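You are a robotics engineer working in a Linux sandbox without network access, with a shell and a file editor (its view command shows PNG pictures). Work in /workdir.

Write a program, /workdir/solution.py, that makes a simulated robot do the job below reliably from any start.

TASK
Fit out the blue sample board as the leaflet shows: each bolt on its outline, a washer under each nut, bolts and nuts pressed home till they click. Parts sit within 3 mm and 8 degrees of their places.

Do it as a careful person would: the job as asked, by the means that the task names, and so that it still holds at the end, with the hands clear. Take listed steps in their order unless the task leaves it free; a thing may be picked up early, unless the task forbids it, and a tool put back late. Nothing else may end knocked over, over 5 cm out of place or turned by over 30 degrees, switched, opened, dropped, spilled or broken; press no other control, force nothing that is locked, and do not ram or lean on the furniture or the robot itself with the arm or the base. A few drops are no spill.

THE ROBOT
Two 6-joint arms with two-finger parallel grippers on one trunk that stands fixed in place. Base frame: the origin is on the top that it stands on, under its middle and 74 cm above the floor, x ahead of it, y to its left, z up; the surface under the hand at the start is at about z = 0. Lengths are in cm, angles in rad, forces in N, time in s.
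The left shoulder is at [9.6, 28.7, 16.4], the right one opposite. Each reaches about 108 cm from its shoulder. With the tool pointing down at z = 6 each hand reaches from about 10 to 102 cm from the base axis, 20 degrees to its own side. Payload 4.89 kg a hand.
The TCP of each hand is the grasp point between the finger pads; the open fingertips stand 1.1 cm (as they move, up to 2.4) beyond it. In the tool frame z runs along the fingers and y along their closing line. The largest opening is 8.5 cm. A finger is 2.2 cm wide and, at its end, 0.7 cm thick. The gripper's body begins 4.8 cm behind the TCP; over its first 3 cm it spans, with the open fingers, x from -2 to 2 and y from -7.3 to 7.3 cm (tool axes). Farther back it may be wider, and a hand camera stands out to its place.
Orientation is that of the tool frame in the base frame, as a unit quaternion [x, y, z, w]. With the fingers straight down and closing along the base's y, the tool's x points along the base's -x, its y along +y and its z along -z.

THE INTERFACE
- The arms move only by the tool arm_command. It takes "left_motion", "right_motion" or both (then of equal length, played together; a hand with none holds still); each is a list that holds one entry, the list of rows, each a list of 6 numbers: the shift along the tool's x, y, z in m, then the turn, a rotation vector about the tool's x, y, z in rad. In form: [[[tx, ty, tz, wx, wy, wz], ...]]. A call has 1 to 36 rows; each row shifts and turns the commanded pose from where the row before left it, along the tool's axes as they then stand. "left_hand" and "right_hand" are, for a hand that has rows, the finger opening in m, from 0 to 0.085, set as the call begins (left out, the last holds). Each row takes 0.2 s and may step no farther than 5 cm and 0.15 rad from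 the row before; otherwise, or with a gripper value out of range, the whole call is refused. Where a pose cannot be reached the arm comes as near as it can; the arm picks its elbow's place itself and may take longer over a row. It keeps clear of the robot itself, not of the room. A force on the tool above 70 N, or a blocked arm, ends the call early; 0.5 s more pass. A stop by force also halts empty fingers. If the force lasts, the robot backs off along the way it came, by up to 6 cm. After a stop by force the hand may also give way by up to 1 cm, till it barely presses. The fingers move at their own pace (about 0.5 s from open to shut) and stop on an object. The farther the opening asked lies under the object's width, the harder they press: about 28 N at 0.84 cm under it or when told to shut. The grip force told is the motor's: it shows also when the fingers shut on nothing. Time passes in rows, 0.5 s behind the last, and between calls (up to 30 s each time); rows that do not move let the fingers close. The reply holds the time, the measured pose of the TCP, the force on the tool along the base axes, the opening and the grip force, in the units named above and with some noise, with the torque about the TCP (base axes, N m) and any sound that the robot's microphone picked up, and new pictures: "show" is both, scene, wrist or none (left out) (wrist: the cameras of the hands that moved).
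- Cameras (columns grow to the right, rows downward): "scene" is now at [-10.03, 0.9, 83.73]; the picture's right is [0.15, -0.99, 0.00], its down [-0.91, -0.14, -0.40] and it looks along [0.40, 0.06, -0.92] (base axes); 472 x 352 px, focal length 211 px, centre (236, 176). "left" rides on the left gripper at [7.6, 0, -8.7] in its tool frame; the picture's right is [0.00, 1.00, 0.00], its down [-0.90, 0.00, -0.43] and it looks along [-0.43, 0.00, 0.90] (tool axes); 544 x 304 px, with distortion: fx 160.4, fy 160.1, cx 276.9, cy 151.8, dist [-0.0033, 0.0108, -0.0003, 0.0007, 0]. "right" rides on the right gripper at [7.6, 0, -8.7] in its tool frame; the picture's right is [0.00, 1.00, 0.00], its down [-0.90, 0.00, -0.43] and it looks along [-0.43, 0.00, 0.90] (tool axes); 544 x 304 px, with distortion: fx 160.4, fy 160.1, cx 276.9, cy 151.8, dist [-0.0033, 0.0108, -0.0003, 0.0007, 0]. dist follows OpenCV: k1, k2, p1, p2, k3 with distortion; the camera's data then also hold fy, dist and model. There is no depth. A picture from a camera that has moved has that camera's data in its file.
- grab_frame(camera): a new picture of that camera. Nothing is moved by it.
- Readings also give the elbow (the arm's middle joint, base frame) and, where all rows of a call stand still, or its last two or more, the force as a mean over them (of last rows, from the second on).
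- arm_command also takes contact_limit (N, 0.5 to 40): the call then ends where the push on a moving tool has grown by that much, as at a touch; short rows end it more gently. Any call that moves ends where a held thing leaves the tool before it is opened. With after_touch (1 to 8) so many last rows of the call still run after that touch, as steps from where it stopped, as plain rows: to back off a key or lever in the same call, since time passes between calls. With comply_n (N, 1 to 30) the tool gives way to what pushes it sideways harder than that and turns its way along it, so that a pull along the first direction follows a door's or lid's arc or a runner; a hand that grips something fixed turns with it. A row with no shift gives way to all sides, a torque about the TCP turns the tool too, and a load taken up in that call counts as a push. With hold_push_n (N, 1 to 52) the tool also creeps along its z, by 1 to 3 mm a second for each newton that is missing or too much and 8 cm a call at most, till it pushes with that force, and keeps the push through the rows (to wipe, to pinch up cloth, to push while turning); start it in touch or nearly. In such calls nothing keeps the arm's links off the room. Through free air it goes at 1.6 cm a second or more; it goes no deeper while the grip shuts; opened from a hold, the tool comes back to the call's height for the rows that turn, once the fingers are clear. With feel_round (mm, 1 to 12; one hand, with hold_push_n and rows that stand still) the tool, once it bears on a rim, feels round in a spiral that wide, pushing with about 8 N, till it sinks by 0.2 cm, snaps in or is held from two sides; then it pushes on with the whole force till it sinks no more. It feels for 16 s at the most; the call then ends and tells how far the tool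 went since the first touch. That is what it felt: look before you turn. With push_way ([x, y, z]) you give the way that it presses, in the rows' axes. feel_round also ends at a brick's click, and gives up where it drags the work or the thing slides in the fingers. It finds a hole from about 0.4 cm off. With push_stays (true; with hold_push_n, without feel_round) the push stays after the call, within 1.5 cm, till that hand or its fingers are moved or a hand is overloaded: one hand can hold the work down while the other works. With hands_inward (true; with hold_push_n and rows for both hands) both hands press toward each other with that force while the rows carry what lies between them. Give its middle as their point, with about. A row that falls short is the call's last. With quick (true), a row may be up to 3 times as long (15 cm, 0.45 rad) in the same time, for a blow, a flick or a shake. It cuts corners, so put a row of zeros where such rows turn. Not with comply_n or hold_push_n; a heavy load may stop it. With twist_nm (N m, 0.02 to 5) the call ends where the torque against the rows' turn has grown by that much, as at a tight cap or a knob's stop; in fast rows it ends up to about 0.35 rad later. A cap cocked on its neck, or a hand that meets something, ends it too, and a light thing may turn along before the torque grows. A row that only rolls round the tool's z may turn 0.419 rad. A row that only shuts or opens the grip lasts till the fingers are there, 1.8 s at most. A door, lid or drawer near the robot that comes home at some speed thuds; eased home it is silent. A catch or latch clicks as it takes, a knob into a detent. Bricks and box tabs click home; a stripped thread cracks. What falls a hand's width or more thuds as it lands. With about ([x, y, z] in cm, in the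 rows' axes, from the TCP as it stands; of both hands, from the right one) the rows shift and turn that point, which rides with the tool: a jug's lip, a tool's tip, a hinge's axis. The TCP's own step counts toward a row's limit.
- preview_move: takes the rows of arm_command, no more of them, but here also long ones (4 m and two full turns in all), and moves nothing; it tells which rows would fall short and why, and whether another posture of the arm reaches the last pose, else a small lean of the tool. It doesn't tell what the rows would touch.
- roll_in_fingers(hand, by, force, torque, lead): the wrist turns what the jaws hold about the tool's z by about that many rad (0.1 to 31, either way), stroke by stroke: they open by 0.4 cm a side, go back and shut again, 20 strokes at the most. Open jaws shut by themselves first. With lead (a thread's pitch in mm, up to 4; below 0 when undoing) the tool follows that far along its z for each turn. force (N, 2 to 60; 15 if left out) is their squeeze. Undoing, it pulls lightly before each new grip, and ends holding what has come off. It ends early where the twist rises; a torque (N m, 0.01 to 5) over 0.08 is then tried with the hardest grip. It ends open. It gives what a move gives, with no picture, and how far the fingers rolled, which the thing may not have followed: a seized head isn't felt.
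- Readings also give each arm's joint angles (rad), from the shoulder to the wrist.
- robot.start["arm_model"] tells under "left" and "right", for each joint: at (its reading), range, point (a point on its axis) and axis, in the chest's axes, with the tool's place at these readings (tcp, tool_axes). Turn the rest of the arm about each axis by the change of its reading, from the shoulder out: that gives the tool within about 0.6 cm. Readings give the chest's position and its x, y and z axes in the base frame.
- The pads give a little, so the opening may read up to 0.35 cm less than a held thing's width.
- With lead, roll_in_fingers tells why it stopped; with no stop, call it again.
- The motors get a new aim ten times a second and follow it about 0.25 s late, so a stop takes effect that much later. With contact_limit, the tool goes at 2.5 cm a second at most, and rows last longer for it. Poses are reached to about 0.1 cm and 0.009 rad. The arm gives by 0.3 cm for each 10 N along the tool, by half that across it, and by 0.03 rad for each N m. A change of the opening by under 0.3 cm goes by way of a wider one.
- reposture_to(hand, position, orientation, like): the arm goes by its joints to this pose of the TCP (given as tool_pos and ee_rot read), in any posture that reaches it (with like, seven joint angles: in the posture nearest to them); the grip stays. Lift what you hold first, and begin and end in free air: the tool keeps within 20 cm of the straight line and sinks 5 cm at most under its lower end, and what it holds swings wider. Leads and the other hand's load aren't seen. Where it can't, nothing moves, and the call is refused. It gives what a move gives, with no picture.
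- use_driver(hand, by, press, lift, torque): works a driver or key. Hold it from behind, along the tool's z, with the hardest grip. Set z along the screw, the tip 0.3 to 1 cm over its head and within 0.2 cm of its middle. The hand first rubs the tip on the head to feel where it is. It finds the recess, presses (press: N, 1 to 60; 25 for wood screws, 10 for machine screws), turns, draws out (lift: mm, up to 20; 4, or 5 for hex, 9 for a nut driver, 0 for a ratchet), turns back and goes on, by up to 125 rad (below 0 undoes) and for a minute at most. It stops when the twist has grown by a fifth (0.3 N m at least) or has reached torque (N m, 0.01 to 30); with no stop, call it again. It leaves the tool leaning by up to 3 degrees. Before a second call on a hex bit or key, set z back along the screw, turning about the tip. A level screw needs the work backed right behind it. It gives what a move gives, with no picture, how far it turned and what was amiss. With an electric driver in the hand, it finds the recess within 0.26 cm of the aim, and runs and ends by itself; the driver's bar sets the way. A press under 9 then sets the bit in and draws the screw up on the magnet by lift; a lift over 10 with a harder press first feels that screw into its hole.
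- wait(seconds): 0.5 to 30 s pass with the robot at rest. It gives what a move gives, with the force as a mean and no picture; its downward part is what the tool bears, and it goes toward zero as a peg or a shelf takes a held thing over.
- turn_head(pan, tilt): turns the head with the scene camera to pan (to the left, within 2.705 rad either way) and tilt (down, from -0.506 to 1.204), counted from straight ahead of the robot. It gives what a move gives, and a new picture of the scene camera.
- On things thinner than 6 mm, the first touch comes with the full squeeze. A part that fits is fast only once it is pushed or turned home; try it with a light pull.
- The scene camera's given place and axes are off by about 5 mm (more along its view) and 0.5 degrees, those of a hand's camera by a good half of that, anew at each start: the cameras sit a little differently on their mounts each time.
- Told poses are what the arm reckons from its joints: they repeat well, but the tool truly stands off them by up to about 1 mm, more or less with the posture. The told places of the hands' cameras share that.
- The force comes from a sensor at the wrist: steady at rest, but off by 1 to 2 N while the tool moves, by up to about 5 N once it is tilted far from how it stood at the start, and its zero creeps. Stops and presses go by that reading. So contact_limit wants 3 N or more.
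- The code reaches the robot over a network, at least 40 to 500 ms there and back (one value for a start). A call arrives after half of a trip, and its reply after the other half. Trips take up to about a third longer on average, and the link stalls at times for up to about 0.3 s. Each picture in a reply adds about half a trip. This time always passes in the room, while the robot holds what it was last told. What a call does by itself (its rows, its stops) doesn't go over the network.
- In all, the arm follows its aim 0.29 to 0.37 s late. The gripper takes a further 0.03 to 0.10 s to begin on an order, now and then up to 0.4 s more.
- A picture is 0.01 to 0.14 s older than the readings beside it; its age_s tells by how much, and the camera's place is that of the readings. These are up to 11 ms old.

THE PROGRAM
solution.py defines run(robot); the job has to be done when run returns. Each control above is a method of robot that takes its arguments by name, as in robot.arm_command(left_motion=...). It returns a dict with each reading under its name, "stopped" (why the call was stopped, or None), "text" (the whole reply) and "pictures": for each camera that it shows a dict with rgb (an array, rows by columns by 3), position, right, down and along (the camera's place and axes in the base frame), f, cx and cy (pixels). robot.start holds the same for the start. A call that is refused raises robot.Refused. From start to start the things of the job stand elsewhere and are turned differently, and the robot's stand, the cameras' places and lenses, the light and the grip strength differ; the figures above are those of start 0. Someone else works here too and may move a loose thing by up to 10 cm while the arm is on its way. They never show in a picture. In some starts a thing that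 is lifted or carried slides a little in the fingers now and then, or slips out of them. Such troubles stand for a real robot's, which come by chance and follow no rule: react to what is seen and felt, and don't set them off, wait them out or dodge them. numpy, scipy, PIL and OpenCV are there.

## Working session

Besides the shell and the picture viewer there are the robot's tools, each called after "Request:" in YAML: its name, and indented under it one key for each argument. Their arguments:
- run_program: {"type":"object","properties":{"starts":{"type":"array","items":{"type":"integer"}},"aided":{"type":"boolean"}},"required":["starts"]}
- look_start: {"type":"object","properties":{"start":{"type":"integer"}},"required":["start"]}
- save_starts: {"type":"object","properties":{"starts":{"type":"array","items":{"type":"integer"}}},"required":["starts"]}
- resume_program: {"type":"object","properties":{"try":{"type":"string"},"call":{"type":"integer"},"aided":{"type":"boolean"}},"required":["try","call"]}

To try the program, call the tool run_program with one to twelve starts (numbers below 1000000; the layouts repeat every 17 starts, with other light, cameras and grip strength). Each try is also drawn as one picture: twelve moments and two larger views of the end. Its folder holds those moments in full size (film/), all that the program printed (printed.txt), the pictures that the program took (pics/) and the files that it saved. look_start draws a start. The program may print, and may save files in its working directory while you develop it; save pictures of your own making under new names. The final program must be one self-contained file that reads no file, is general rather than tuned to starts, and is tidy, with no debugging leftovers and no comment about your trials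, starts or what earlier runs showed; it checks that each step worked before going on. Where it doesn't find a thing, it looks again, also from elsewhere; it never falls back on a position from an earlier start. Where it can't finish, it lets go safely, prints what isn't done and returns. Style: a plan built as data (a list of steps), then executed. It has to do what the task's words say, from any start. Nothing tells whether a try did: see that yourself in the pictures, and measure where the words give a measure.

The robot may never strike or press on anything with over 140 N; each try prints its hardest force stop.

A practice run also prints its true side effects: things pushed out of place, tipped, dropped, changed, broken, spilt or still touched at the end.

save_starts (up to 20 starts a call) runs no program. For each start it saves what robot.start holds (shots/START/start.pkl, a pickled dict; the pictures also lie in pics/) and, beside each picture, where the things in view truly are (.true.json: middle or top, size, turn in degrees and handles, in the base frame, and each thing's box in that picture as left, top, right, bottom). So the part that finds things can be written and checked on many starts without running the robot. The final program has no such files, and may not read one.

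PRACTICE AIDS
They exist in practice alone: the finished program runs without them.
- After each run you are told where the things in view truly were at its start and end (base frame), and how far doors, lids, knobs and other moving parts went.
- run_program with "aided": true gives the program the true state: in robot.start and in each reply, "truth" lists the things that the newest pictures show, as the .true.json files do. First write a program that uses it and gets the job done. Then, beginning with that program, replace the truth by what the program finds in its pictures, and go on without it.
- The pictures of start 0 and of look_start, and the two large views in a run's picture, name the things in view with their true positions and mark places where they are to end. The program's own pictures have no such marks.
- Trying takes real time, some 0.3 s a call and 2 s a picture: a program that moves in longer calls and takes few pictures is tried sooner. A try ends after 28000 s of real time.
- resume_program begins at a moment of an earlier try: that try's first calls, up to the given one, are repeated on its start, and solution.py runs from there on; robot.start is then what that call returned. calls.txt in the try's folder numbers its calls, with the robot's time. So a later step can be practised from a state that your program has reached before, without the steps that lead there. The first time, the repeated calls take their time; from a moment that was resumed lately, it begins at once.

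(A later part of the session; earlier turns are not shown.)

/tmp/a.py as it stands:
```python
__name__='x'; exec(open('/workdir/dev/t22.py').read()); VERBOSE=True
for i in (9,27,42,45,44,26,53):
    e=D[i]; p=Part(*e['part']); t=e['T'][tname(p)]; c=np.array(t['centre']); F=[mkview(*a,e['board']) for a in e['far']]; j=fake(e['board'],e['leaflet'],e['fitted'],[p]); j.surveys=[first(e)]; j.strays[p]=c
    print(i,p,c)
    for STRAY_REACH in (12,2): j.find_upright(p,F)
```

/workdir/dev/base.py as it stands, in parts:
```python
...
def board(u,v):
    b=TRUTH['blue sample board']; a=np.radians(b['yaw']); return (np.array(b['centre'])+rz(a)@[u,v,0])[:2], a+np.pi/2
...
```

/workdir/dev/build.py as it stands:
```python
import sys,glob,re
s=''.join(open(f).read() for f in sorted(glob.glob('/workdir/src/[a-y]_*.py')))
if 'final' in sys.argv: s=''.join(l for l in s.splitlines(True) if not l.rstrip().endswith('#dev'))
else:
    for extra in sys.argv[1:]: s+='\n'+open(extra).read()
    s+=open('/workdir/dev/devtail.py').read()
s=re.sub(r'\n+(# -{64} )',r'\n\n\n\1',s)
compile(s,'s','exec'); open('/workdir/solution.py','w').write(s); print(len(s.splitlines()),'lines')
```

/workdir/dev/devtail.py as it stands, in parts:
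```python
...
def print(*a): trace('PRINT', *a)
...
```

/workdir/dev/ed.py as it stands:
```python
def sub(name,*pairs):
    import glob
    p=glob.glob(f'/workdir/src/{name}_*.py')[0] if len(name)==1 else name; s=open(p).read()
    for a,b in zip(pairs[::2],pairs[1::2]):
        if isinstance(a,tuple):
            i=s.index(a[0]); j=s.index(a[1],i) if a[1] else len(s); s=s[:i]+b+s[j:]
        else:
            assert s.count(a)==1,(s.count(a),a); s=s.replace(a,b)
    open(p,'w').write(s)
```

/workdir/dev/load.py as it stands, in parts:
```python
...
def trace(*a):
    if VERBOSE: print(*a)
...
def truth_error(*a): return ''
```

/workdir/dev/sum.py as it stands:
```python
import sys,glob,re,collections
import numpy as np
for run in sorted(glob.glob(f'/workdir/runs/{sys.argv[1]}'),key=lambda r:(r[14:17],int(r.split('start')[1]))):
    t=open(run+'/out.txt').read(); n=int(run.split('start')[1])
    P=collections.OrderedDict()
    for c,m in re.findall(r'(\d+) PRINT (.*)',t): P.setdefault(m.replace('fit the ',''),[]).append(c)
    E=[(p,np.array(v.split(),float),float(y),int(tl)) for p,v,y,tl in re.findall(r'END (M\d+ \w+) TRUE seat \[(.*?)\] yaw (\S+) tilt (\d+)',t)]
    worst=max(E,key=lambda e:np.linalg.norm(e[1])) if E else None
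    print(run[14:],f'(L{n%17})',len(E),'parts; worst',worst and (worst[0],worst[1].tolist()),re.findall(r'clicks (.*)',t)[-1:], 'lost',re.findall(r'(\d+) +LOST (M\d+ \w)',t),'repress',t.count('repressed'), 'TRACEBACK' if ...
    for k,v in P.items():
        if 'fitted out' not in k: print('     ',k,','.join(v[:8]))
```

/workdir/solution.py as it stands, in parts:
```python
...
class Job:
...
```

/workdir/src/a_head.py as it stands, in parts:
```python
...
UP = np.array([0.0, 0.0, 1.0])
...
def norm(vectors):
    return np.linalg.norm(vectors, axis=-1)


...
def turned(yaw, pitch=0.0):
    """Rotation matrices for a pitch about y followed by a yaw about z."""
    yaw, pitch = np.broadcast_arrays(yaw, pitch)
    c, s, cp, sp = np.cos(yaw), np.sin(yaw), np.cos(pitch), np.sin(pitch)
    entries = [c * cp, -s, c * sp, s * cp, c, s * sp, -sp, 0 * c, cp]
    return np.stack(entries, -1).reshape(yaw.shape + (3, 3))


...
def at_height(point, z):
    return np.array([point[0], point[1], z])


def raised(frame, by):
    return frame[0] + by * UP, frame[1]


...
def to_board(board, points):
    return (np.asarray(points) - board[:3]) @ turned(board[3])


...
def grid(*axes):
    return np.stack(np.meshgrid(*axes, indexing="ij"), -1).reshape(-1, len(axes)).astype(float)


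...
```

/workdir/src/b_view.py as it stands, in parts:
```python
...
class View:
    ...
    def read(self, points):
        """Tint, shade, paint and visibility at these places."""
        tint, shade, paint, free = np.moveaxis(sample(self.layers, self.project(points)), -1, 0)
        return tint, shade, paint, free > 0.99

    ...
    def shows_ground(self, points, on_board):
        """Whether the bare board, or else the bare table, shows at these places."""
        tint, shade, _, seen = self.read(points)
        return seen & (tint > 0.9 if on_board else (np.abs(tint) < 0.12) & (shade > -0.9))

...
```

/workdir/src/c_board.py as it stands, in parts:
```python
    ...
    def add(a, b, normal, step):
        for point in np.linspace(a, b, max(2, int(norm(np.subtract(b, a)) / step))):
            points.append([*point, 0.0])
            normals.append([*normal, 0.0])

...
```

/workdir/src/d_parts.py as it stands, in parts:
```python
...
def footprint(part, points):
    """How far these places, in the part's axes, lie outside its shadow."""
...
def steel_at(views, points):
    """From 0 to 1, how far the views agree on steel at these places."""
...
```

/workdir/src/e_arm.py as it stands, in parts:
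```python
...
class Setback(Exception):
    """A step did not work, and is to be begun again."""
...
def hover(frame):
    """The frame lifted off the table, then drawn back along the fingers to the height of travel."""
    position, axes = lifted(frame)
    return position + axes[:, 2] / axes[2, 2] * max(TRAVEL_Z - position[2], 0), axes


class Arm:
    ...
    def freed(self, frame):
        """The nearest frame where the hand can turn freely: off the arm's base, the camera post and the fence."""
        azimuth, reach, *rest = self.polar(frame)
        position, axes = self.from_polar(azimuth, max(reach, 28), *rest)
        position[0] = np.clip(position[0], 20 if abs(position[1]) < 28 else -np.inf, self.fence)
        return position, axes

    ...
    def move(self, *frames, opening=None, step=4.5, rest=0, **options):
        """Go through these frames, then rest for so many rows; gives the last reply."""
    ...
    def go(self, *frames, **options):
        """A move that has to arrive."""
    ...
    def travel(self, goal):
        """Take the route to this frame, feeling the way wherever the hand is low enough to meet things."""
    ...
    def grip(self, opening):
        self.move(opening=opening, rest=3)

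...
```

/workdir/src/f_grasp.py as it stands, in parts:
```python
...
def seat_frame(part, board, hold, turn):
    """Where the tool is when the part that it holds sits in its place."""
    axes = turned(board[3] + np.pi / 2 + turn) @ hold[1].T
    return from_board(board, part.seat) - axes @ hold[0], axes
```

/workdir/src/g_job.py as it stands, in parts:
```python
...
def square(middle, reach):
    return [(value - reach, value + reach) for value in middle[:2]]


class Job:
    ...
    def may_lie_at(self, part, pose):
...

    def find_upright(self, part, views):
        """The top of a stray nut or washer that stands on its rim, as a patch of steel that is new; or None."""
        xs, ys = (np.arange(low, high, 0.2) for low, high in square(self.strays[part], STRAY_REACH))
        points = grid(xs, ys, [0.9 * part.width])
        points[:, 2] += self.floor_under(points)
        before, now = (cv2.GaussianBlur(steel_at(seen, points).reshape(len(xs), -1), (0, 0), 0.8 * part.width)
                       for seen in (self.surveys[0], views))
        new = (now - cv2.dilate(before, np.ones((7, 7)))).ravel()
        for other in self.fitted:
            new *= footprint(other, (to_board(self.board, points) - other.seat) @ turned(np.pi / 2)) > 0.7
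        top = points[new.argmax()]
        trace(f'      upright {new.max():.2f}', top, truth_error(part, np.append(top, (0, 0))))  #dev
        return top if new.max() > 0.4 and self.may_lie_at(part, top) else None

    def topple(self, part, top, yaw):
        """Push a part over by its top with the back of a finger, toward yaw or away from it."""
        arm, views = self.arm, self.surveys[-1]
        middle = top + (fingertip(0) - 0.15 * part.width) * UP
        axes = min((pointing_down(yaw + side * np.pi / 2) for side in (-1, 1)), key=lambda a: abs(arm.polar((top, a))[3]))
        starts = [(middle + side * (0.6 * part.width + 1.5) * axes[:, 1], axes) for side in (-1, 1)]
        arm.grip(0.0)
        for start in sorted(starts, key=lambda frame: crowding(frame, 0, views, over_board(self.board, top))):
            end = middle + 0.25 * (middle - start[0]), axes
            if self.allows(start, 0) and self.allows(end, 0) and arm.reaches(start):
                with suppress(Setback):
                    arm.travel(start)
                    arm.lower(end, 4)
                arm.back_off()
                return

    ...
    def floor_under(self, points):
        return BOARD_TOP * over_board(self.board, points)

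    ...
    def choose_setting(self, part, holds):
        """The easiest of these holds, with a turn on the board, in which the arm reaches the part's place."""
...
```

```bash
cd /workdir && python3 - <<'E'
exec(open('dev/ed.py').read())
sub('b',"(tint > 0.9 if on_board else (np.abs(tint) < 0.12) & (shade > -0.9))","np.where(on_board, tint > 0.85, (np.abs(tint) < 0.12) & (shade > -0.9))")
sub('g',("    def find_upright","    def topple"),'''    def find_upright(self, part, views):
        """The top of a stray nut or washer that stands on its rim: a new patch of steel amid bare ground; or None."""
        xs, ys = (np.arange(low, high, 0.2) for low, high in square(self.strays[part], STRAY_REACH))
        feet = grid(xs, ys, [0])
        feet[:, 2] = self.floor_under(feet)
        tops = feet + 0.9 * part.width * UP

        def blurred(values, width):
            return cv2.GaussianBlur(values.astype(np.float32).reshape(len(xs), -1), (0, 0), width / 0.2).ravel()

        new = blurred(steel_at(views, tops), 0.16 * part.width) - 3 * blurred(steel_at(self.surveys[0], tops), 0.6)
        new *= blurred(np.any([view.shows_ground(feet, feet[:, 2] > 0) for view in views], 0), part.width / 2) > 0.3
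        for other in self.fitted:
            new *= footprint(other, (to_board(self.board, tops) - other.seat) @ turned(np.pi / 2)) > 0.7
        top = tops[new.argmax()]
        trace(f'      upright {new.max():.2f}', top, truth_error(part, np.append(top, (0, 0))))  #dev
        return top if new.max() > 0.25 and self.may_lie_at(part, top) else None

''')
E
python3 /tmp/a.py | paste - - -; cat > dev/x4.py <<'E'
# dev only: let parts slip on purpose, then recover for real
_CAP = [2400]
_place = Job.place; _rng = []; _slipped = set()
_P = globals().get('_P', {'bolt': 0.4, 'washer': 0.6, 'nut': 0.5})
def _slip(self, part, hold):
    if not _rng: _rng.append(np.random.default_rng(int(self.board[0] * 1000)))
    r, arm = _rng[0], self.arm
    if part in _slipped or r.random() > _P[part.kind]: _slipped.add(part); return _place(self, part, hold)
    _slipped.add(part); u = r.random(); setting = self.choose_setting(part, [hold]); seat = seat_frame(part, self.board, *setting)
    if u < 0.4: arm.go((at_height(arm.position, r.uniform(max(5.5, arm.position[2] + 2), 11)), arm.axes)); how = 'lift'; v = UP * 0.5
    elif u < 0.8:
        k = r.random() ** 1.5; a, b = hover(arm.frame), hover(seat); how = 'way'
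        arm.travel(arm.freed((a[0] + k * (b[0] - a[0]), a[1]))); v = (b[0] - a[0]) / norm(b[0] - a[0]) * r.uniform(0, 1.5)
    else: arm.travel(raised(seat, r.uniform(3.5, 6.5))); how = 'over'; v = 0 * UP
    arm.move((arm.position + 3 * v, arm.axes), step=max(norm(v), .1), opening=part.width + 0.7, rest=2); arm.move(rest=2); arm.grip(0.0)
    raise Setback(f"SLIP {how}")
Job.place = _slip
E
python3 dev/build.py dev/x4.py
```

```text
9 M24 nut [30.7  9.8  3.9]	      upright 0.80 [30.7  10.    5.31] 	      upright 0.80 [30.7  10.    5.31] 
27 M16 nut [43.4 -4.6  1.2]	      upright 0.84 [43.4  -4.6   2.16] 	      upright 0.84 [43.4  -4.6   2.16] 
42 M16 washer [ 42.8 -42.2   1.5]	      upright 0.38 [ 42.8 -42.    2.7] 	      upright 0.38 [ 42.8 -42.    2.7] 
45 M10 nut [ 19.2 -11.7   0.9]	      upright 0.82 [ 19.2  -11.7    1.53] 	      upright 0.82 [ 19.2  -11.7    1.53] 
44 M12 nut [ 29.6 -40.3   0.5]	      upright 0.93 [ 18.   -37.3    1.71] 	      upright 0.72 [ 29.8  -40.3    1.71] 
26 M10 washer [ 42.2 -29.6   0.1]	      upright 0.45 [ 42.2 -29.6   1.8] 	      upright 0.45 [ 42.2 -29.6   1.8] 
53 M24 nut [20.9 -8.4  1. ]	      upright 0.91 [30.9   0.2   5.31] 	      upright 0.67 [22.5  -8.    3.24] 
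1528 lines
```

```bash
cd /workdir && grep -c "SLIP {how}" solution.py && ls runs | tail -2
```

```text
1
014_start42
014_start43
```

Request:
run_program:
  starts: [52,54,56,58,59,60,64,45]
  aided: true

```text
start 52: the simulator could not run this start; take another

start 54: the simulator could not run this start; take another

start 56: the program ran to its end; ended at 5046 s after 2401 calls; force stops 0; side effects: none; picture: runs/015_start56/film.png
truly, at the start (base frame, cm): blue sample board middle [25.1, 2.5, 2.7], turned -4.0 degrees; size ten washer middle [38.4, -34.6, 2.7], turned -77.0 degrees; size twelve washer middle [36.4, -25.3, 2.7], turned -77.0 degrees; size sixteen washer middle [39.5, -39.3, 2.8], turned -77.0 degrees; size twenty washer middle [35.3, -20.6, 2.8], turned -77.0 degrees; size twenty-four washer middle [37.4, -30.0, 2.8], turned -77.0 degrees; size ten bolt middle [35.4, 40.5, 2.3], turned -94.0 degrees; size twelve bolt middle [26.9, 39.1, 0.8], turned -160.0 degrees; size sixteen nut middle [48.5, -42.3, 0.7], turned -10.0 degrees; size twenty nut middle [48.5, -28.3, 0.8], turned -91.0 degrees; size twenty bolt middle [22.5, 26.3, 1.3], turned 88.0 degrees; size twenty-four nut middle [25.9, -34.3, 1.0], turned 24.0 degrees; size twenty-four bolt middle [44.2, 21.8, 1.7], turned 168.0 degrees; leaflet middle [60.1, 0.4, 13.3], turned -94.0 degrees; washer board middle [37.4, -30.0, 1.6], turned -77.0 degrees; bolt rest middle [35.0, 35.3, 2.2], turned -94.0 degrees
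truly, at the end (base frame, cm): blue sample board middle [24.9, 2.5, 2.7], turned -4.0 degrees; size twenty washer middle [30.4, -3.0, 2.3], turned -76.0 degrees; size twenty-four washer middle [36.6, -3.4, 2.3], turned 100.0 degrees; size ten bolt middle [12.4, 5.3, 3.3], turned -4.0 degrees; size twelve nut middle [24.7, -21.3, 0.5], turned 51.0 degrees; size twelve bolt middle [18.6, 5.2, 3.4], turned -5.0 degrees; size sixteen nut middle [48.5, -42.3, 0.7], turned -10.0 degrees; size sixteen bolt middle [24.8, 5.1, 3.7], turned -4.0 degrees; size twenty nut middle [48.5, -28.0, 0.8], turned -90.0 degrees; size twenty bolt middle [23.3, 14.4, 1.3], turned -83.0 degrees; size twenty-four nut middle [25.9, -34.3, 1.0], turned 24.0 degrees; size twenty-four bolt middle [37.3, 5.4, 4.4], turned -5.0 degrees; washer board middle [37.4, -30.0, 1.6], turned -77.0 degrees; leaflet middle [60.3, 0.6, 13.3], turned -93.0 degrees

start 58: the program ran to its end; ended at 4939 s after 2401 calls; force stops 0; side effects: none; picture: runs/015_start58/film.png
truly, at the start (base frame, cm): blue sample board middle [36.9, 8.1, 2.7], turned -95.0 degrees; size ten washer middle [43.4, -29.3, 2.7], turned -80.0 degrees; size twelve washer middle [41.8, -19.8, 2.7], turned -80.0 degrees; size sixteen washer middle [44.2, -34.0, 2.8], turned -80.0 degrees; size twenty washer middle [41.0, -15.1, 2.8], turned -80.0 degrees; size twenty-four washer middle [42.6, -24.6, 2.8], turned -80.0 degrees; size ten bolt middle [35.5, 45.1, 2.3], turned -90.0 degrees; size twelve bolt middle [43.5, 31.9, 0.8], turned -160.0 degrees; size sixteen nut middle [47.0, -40.4, 0.7], turned -179.0 degrees; size sixteen bolt middle [40.5, 54.2, 1.0], turned -113.0 degrees; size twenty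 nut middle [34.0, -40.3, 0.8], turned 9.0 degrees; size twenty-four nut middle [10.0, -23.1, 1.0], turned 76.0 degrees; size twenty-four bolt middle [21.4, 37.0, 1.7], turned 63.0 degrees; leaflet middle [60.5, 7.9, 13.3], turned -90.0 degrees; washer board middle [42.6, -24.6, 1.6], turned -80.0 degrees
truly, at the end (base frame, cm): blue sample board middle [36.9, 8.0, 2.7], turned -96.0 degrees; size ten washer middle [33.2, 21.2, 2.2], turned -170.0 degrees; size twelve washer middle [32.7, 15.0, 2.2], turned -170.0 degrees; size sixteen washer middle [32.0, 8.9, 2.3], turned -170.0 degrees; size twenty washer middle [31.4, 2.6, 2.3], turned -173.0 degrees; size twenty-four washer middle [30.8, -3.6, 2.3], turned -170.0 degrees; size ten nut middle [27.9, -40.0, 0.4], turned -174.0 degrees; size ten bolt middle [40.1, 20.5, 3.3], turned -95.0 degrees; size twelve nut middle [32.6, 15.0, 2.9], turned -35.0 degrees; size twelve bolt middle [39.8, 14.3, 3.4], turned -96.0 degrees; size sixteen nut middle [42.3, -10.6, 1.3], turned -147.0 degrees; size sixteen bolt middle [39.6, 8.1, 3.7], turned -96.0 degrees; size twenty nut middle [31.4, 2.6, 3.2], turned -95.0 degrees; size twenty bolt middle [39.6, 1.8, 4.0], turned -96.0 degrees; size twenty-four nut middle [30.8, -3.5, 3.5], turned 24.0 degrees; size twenty-four bolt middle [39.6, -4.4, 4.4], turned -96.0 degrees

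start 59: the simulator could not run this start; take another

start 60: the program ran to its end; ended at 4201 s after 2252 calls; force stops 2, the hardest at 70 N; side effects: none; picture: runs/015_start60/film.png
truly, at the start (base frame, cm): blue sample board middle [33.5, 3.0, 2.7], turned -90.0 degrees; size ten washer middle [45.3, -37.0, 2.7], turned -94.0 degrees; size twelve washer middle [46.1, -27.5, 2.7], turned -94.0 degrees; size sixteen washer middle [45.0, -41.8, 2.8], turned -94.0 degrees; size twenty washer middle [46.5, -22.7, 2.8], turned -94.0 degrees; size twenty-four washer middle [45.7, -32.3, 2.8], turned -94.0 degrees; size ten nut middle [33.5, -23.1, 0.4], turned -164.0 degrees; size ten bolt middle [34.7, 39.6, 2.3], turned -85.0 degrees; size twelve nut middle [48.3, -47.8, 0.5], turned 3.0 degrees; size twelve bolt middle [47.8, 44.6, 0.8], turned -32.0 degrees; size sixteen bolt middle [24.2, 41.6, 1.0], turned 158.0 degrees; size twenty nut middle [32.4, -18.2, 0.8], turned -63.0 degrees; size twenty bolt middle [46.7, 23.4, 1.3], turned -96.0 degrees; size twenty-four nut middle [17.0, -1.8, 1.0], turned 113.0 degrees; size twenty-four bolt middle [47.1, 32.2, 1.7], turned -121.0 degrees; leaflet middle [61.4, 3.0, 13.3], turned -90.0 degrees
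truly, at the end (base frame, cm): blue sample board middle [33.5, 3.0, 2.7], turned -90.0 degrees; size twelve washer middle [27.3, 7.7, 3.3], turned -60.0 degrees; size sixteen washer middle [28.5, 3.4, 2.3], turned 90.0 degrees; size twenty washer middle [28.5, -2.9, 2.3], turned -8.0 degrees; size twenty-four washer middle [28.5, -9.0, 2.3], turned 173.0 degrees; size ten nut middle [33.5, -23.1, 0.4], turned -164.0 degrees; size ten bolt middle [35.4, 15.7, 3.3], turned -90.0 degrees; size twelve bolt middle [35.7, 9.5, 3.4], turned -90.0 degrees; size sixteen nut middle [28.5, 3.3, 3.1], turned -63.0 degrees; size sixteen bolt middle [36.1, 3.3, 3.7], turned -90.0 degrees; size twenty nut middle [28.5, -2.9, 3.2], turned -150.0 degrees; size twenty bolt middle [36.7, -2.9, 4.0], turned -90.0 degrees; size twenty-four nut middle [28.5, -9.1, 3.5], turned 30.0 degrees; size twenty-four bolt middle [37.4, -9.1, 4.4], turned -90.0 degrees; leaflet middle [61.4, 3.0, 13.3], turned -90.0 degrees; bolt rest middle [35.1, 34.4, 2.2], turned -86.0 degrees

start 64: the simulator could not run this start; take another

start 45: the simulator could not run this start; take another
```

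```bash
cd /workdir; ls -d runs/015*; du -sh runs/015*; df -h . | tail -1; python3 dev/sum.py '015_start5[68]' | cut -c1-140;  python3 dev/sum.py '015_start60' | cut -c1-140
```

```text
runs/015_start45
runs/015_start52
runs/015_start54
runs/015_start56
runs/015_start58
runs/015_start59
runs/015_start60
runs/015_start64
208M	runs/015_start45
147M	runs/015_start52
250M	runs/015_start54
329M	runs/015_start56
329M	runs/015_start58
123M	runs/015_start59
301M	runs/015_start60
144M	runs/015_start64
/dev/vda        252G  7.4G   74G  10% /
015_start56 (L5) 0 parts; worst None [] lost [('130', 'M20 b'), ('883', 'M20 w'), ('1249', 'M16 w'), ('1650', 'M16 w'), ('2318', 'M16 w'), (
      M20 bolt: SLIP way 129
      M20 bolt: the fingers don't get down beside it 165,198,231,570,605,638,671
      see that all bolts have clicked: the fingers don't get down beside it 433,466,501,534,706,739,773,809
      M20 washer: SLIP over 882
      M20 washer: it is not in sight 984
      M20 washer: it isn't where it was seen 1103,1213,1836,1949,2062,2176
      M16 washer: SLIP over 1248
      M16 washer: it isn't where it was seen 1368
      M16 washer: the fingers closed to 3.43 cm 1508
      M16 washer: it didn't go home 1642,2310,2366
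      CAPPED 2401
015_start58 (L7) 0 parts; worst None ['5 short 0'] lost [('95', 'M24 b'), ('158', 'M24 b'), ('219', 'M24 b'), ('281', 'M24 b'), ('329', 'M20
      M24 bolt: SLIP way 94
      M24 bolt: its head doesn't meet the clip 150,211,273
      M20 bolt: SLIP lift 328
      M24 washer: SLIP way 633
      M20 washer: SLIP way 713
      M16 washer: SLIP lift 791
      M10 washer: SLIP over 909
      M10 washer: it isn't where it was seen 963,1038,1153,1210,1267,1324
      M10 washer: neither hand reaches it 1100
      M24 nut: SLIP lift 1356
      M20 nut: SLIP lift 1438
      M16 nut: SLIP way 1517
      M16 nut: there is no room to take it 1560,2001
      M16 nut: neither hand reaches it 1582,1805
      M16 nut: the fingers don't get down beside it 1664
      M12 nut: SLIP lift 1696
      M10 nut: its washer is missing 1751,1756,1761,1766,2089,2094,2099,2104
      M16 nut: it isn't under the hand 1881
      M16 nut: the fingers closed to 0.0 cm 2084
      see that all bolts and nuts have clicked: it isn't where it was seen 2188,2245,2302,2359
      CAPPED 2401
015_start60 (L9) 11 parts; worst ('M16 washer', [-0.11, 0.0, 0.08]) ['5 short 0'] lost [('329', 'M24 w'), ('406', 'M20 w'), ('486', 'M16 w')
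      M24 washer: SLIP lift 328
      M20 washer: SLIP lift 405
      M16 washer: SLIP way 485
      M16 washer: the fingers don't get down beside it 521,556
      M16 washer: the fingers closed to 0.0 cm 594
      M12 washer: SLIP way 636
      M12 washer: the fingers don't get down beside it 670,705,1032,1067,1102
      M12 washer: the fingers closed to 0.0 cm 740
      M10 washer: it isn't where it was seen 754
      M10 washer: it is not in sight 788,822,856,1173,1207,1241,1275
      M12 washer: the fingers closed to 2.12 cm 1138
      M16 nut: SLIP way 1381
      M12 nut: its washer is missing 1434,1439,1444,1449,1474,1479,1484,1489
      M10 nut: its washer is missing 1454,1459,1464,1469,1494,1499,1504,1509
      see that all bolts and nuts have clicked: the right arm was stopped 1615,1692
      see that all bolts and nuts have clicked: the fingers closed to 0.0 cm 1651
      see that all bolts and nuts have clicked: the fingers don't get down beside it 1728
      see that all bolts and nuts have clicked: the fingers closed to 0.24 cm 1765
      see that all bolts and nuts have clicked: it isn't where it was seen 2002
      see that all bolts and nuts have clicked: it isn't under the hand 2119,2244
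      Not done: M12 washer 2252
      Not done: M10 washer 2252
      Not done: M12 nut 2252
      Not done: M10 nut 2252
      Not done: see that all bolts and nuts have clicked 2252
```

```bash
cd /workdir && ls runs/015_start45 runs/015_start56; ls runs/015_start56/pics | head -6; du -sh runs/015_start56/*; for s in 45 52 54 59 64; do ls -la --time-style=+%H:%M runs/015_start$s | awk '{printf "%s %s %s; ", $5,$6,$7}'; echo; done; ls -la --time-style=+%H:%M runs/015_start5[68]/calls.txt runs/015_start60/calls.txt; tail -3 runs/015_start45/calls.txt | cut -c1-200
```

```text
runs/015_start45:
log.pkl
out.txt
pics
printed.txt
solution.py

runs/015_start56:
calls.txt
film
film.png
log.pkl
out.txt
pics
printed.txt
solution.py
000_left.json
000_left.png
000_right.json
000_right.png
000_scene.json
000_scene.png
60K	runs/015_start56/calls.txt
2.6M	runs/015_start56/film
1.4M	runs/015_start56/film.png
220M	runs/015_start56/log.pkl
52K	runs/015_start56/out.txt
105M	runs/015_start56/pics
0	runs/015_start56/printed.txt
76K	runs/015_start56/solution.py
  ; 4096 14:22 .; 4096 14:22 ..; 69632 15:36 .link; 142933412 15:36 log.pkl; 24653 15:36 out.txt; 20480 15:36 pics; 0 14:22 printed.txt; 74795 14:22 solution.py; 
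  ; 4096 14:21 .; 4096 14:22 ..; 53248 15:07 .link; 94796248 15:07 log.pkl; 21116 15:11 out.txt; 16384 15:07 pics; 0 14:21 printed.txt; 74795 14:21 solution.py; 
  ; 4096 14:22 .; 4096 14:22 ..; 106496 15:56 .link; 176092538 15:56 log.pkl; 51257 15:56 out.txt; 28672 15:56 pics; 0 14:22 printed.txt; 74795 14:22 solution.py; 
  ; 4096 14:22 .; 4096 14:22 ..; 45056 14:50 .link; 82476064 14:50 log.pkl; 17139 14:49 out.txt; 12288 14:50 pics; 0 14:22 printed.txt; 74795 14:22 solution.py; 
  ; 4096 14:21 .; 4096 14:22 ..; 61440 15:07 .link; 93538411 15:07 log.pkl; 23738 15:07 out.txt; 16384 15:07 pics; 0 14:21 printed.txt; 74795 14:21 solution.py; 
-rw-r--r-- 1 agent agent 61225 00:00 runs/015_start56/calls.txt
-rw-r--r-- 1 agent agent 61227 00:00 runs/015_start58/calls.txt
-rw-r--r-- 1 agent agent 57209 00:00 runs/015_start60/calls.txttail: cannot open 'runs/015_start45/calls.txt' for reading: No such file or directory
```

```bash
cd /workdir && cat > dev/slips.py <<'E'
import sys,glob,re
short={"don't get down":'DOWN',"not in sight":'UNSEEN',"isn't where":'GONE',"closed to":'WIDTH',"go home":'HOME',"meet the clip":'CLIP',"neither":'REACH',"no room":'ROOM',"under the hand":'UNDER',"stopped":'STOP',"missing":None}
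for run in sorted(glob.glob(f'/workdir/runs/{sys.argv[1]}')):
    t=open(run+'/out.txt').read(); out=[]
    for blk in re.split(r'\n(?= *\d+ (?:fit the|see that|move the))',t):
        P=re.findall(r'(\d+) PRINT fit the (M\d+ \w)\w+: (.*)',blk)
        if not P or 'missing' in P[0][2]: continue
        if 'SLIP' not in blk and any(o.startswith(P[0][1]) for o in out): out.append(P[0][1]+' again '+('ok' if '  done' in blk else 'FAIL')); continue
        out.append(P[0][1]+' '+' '.join(next((v for k,v in short.items() if k in m),m.replace('SLIP ',''))+'@'+n for n,_,m in P)+(' ok' if '  done' in blk else ' FAIL'))
    print(run[14:],'Traceback' in t); print('   '+'\n   '.join(out))
E
python3 dev/slips.py '015*'
```

```text
015_start45 False
   M24 b over@87 ok
   M12 b DOWN@275 ok
   M24 w over@399 GONE@514 GONE@625 GONE@735 FAIL
   M16 w lift@805 ok
   M10 w lift@920 ok
   M24 w again FAIL
   M20 n lift@1461 ok
015_start52 False
   M12 b lift@228 REACH@249 REACH@271 GONE@349 FAIL
   M12 b again FAIL
015_start54 False
   M24 b STOP@86 ok
   M20 b lift@174 ok
   M12 b DOWN@325 DOWN@348 DOWN@373 DOWN@396 FAIL
   M10 b way@427 ok
   M12 b again ok
   M24 w lift@630 ok
   M20 w lift@710 ok
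   M16 w lift@789 ok
   M24 n over@947 ok
   M20 n over@1097 ok
   M16 n lift@1246 ok
   M12 n over@1327 ok
   M10 n way@1439 WIDTH@1541 WIDTH@1631 UNDER@1697 FAIL
   M10 n again FAIL
015_start56 False
   M20 b way@129 DOWN@165 DOWN@198 DOWN@231 FAIL
   M20 b again FAIL
   M20 w over@882 UNSEEN@984 GONE@1103 GONE@1213 FAIL
   M16 w over@1248 GONE@1368 WIDTH@1508 HOME@1642 FAIL
   M20 w again FAIL
   M16 w again FAIL
015_start58 False
   M24 b way@94 CLIP@150 CLIP@211 CLIP@273 FAIL
   M20 b lift@328 ok
   M24 w way@633 ok
   M20 w way@713 ok
   M16 w lift@791 ok
   M10 w over@909 GONE@963 GONE@1038 REACH@1100 FAIL
   M10 w again FAIL
   M24 n lift@1356 ok
   M20 n lift@1438 ok
   M16 n way@1517 ROOM@1560 REACH@1582 DOWN@1664 FAIL
   M12 n lift@1696 ok
   M16 n again FAIL
015_start59 False
   M16 w over@426 UNSEEN@528 UNSEEN@629 UNSEEN@730 FAIL
   M12 w way@761 WIDTH@797 FAIL
015_start60 False
   M24 w lift@328 ok
   M20 w lift@405 ok
   M16 w way@485 DOWN@521 DOWN@556 WIDTH@594 FAIL
   M12 w way@636 DOWN@670 DOWN@705 WIDTH@740 FAIL
   M10 w GONE@754 UNSEEN@788 UNSEEN@822 UNSEEN@856 FAIL
   M12 w again FAIL
   M10 w again FAIL
   M16 n way@1381 ok
015_start64 False
   M12 b lift@262 ok
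   M20 w lift@433 ok
   M12 w over@545 GONE@599 REACH@705 GONE@815 FAIL
   M12 w again FAIL
```

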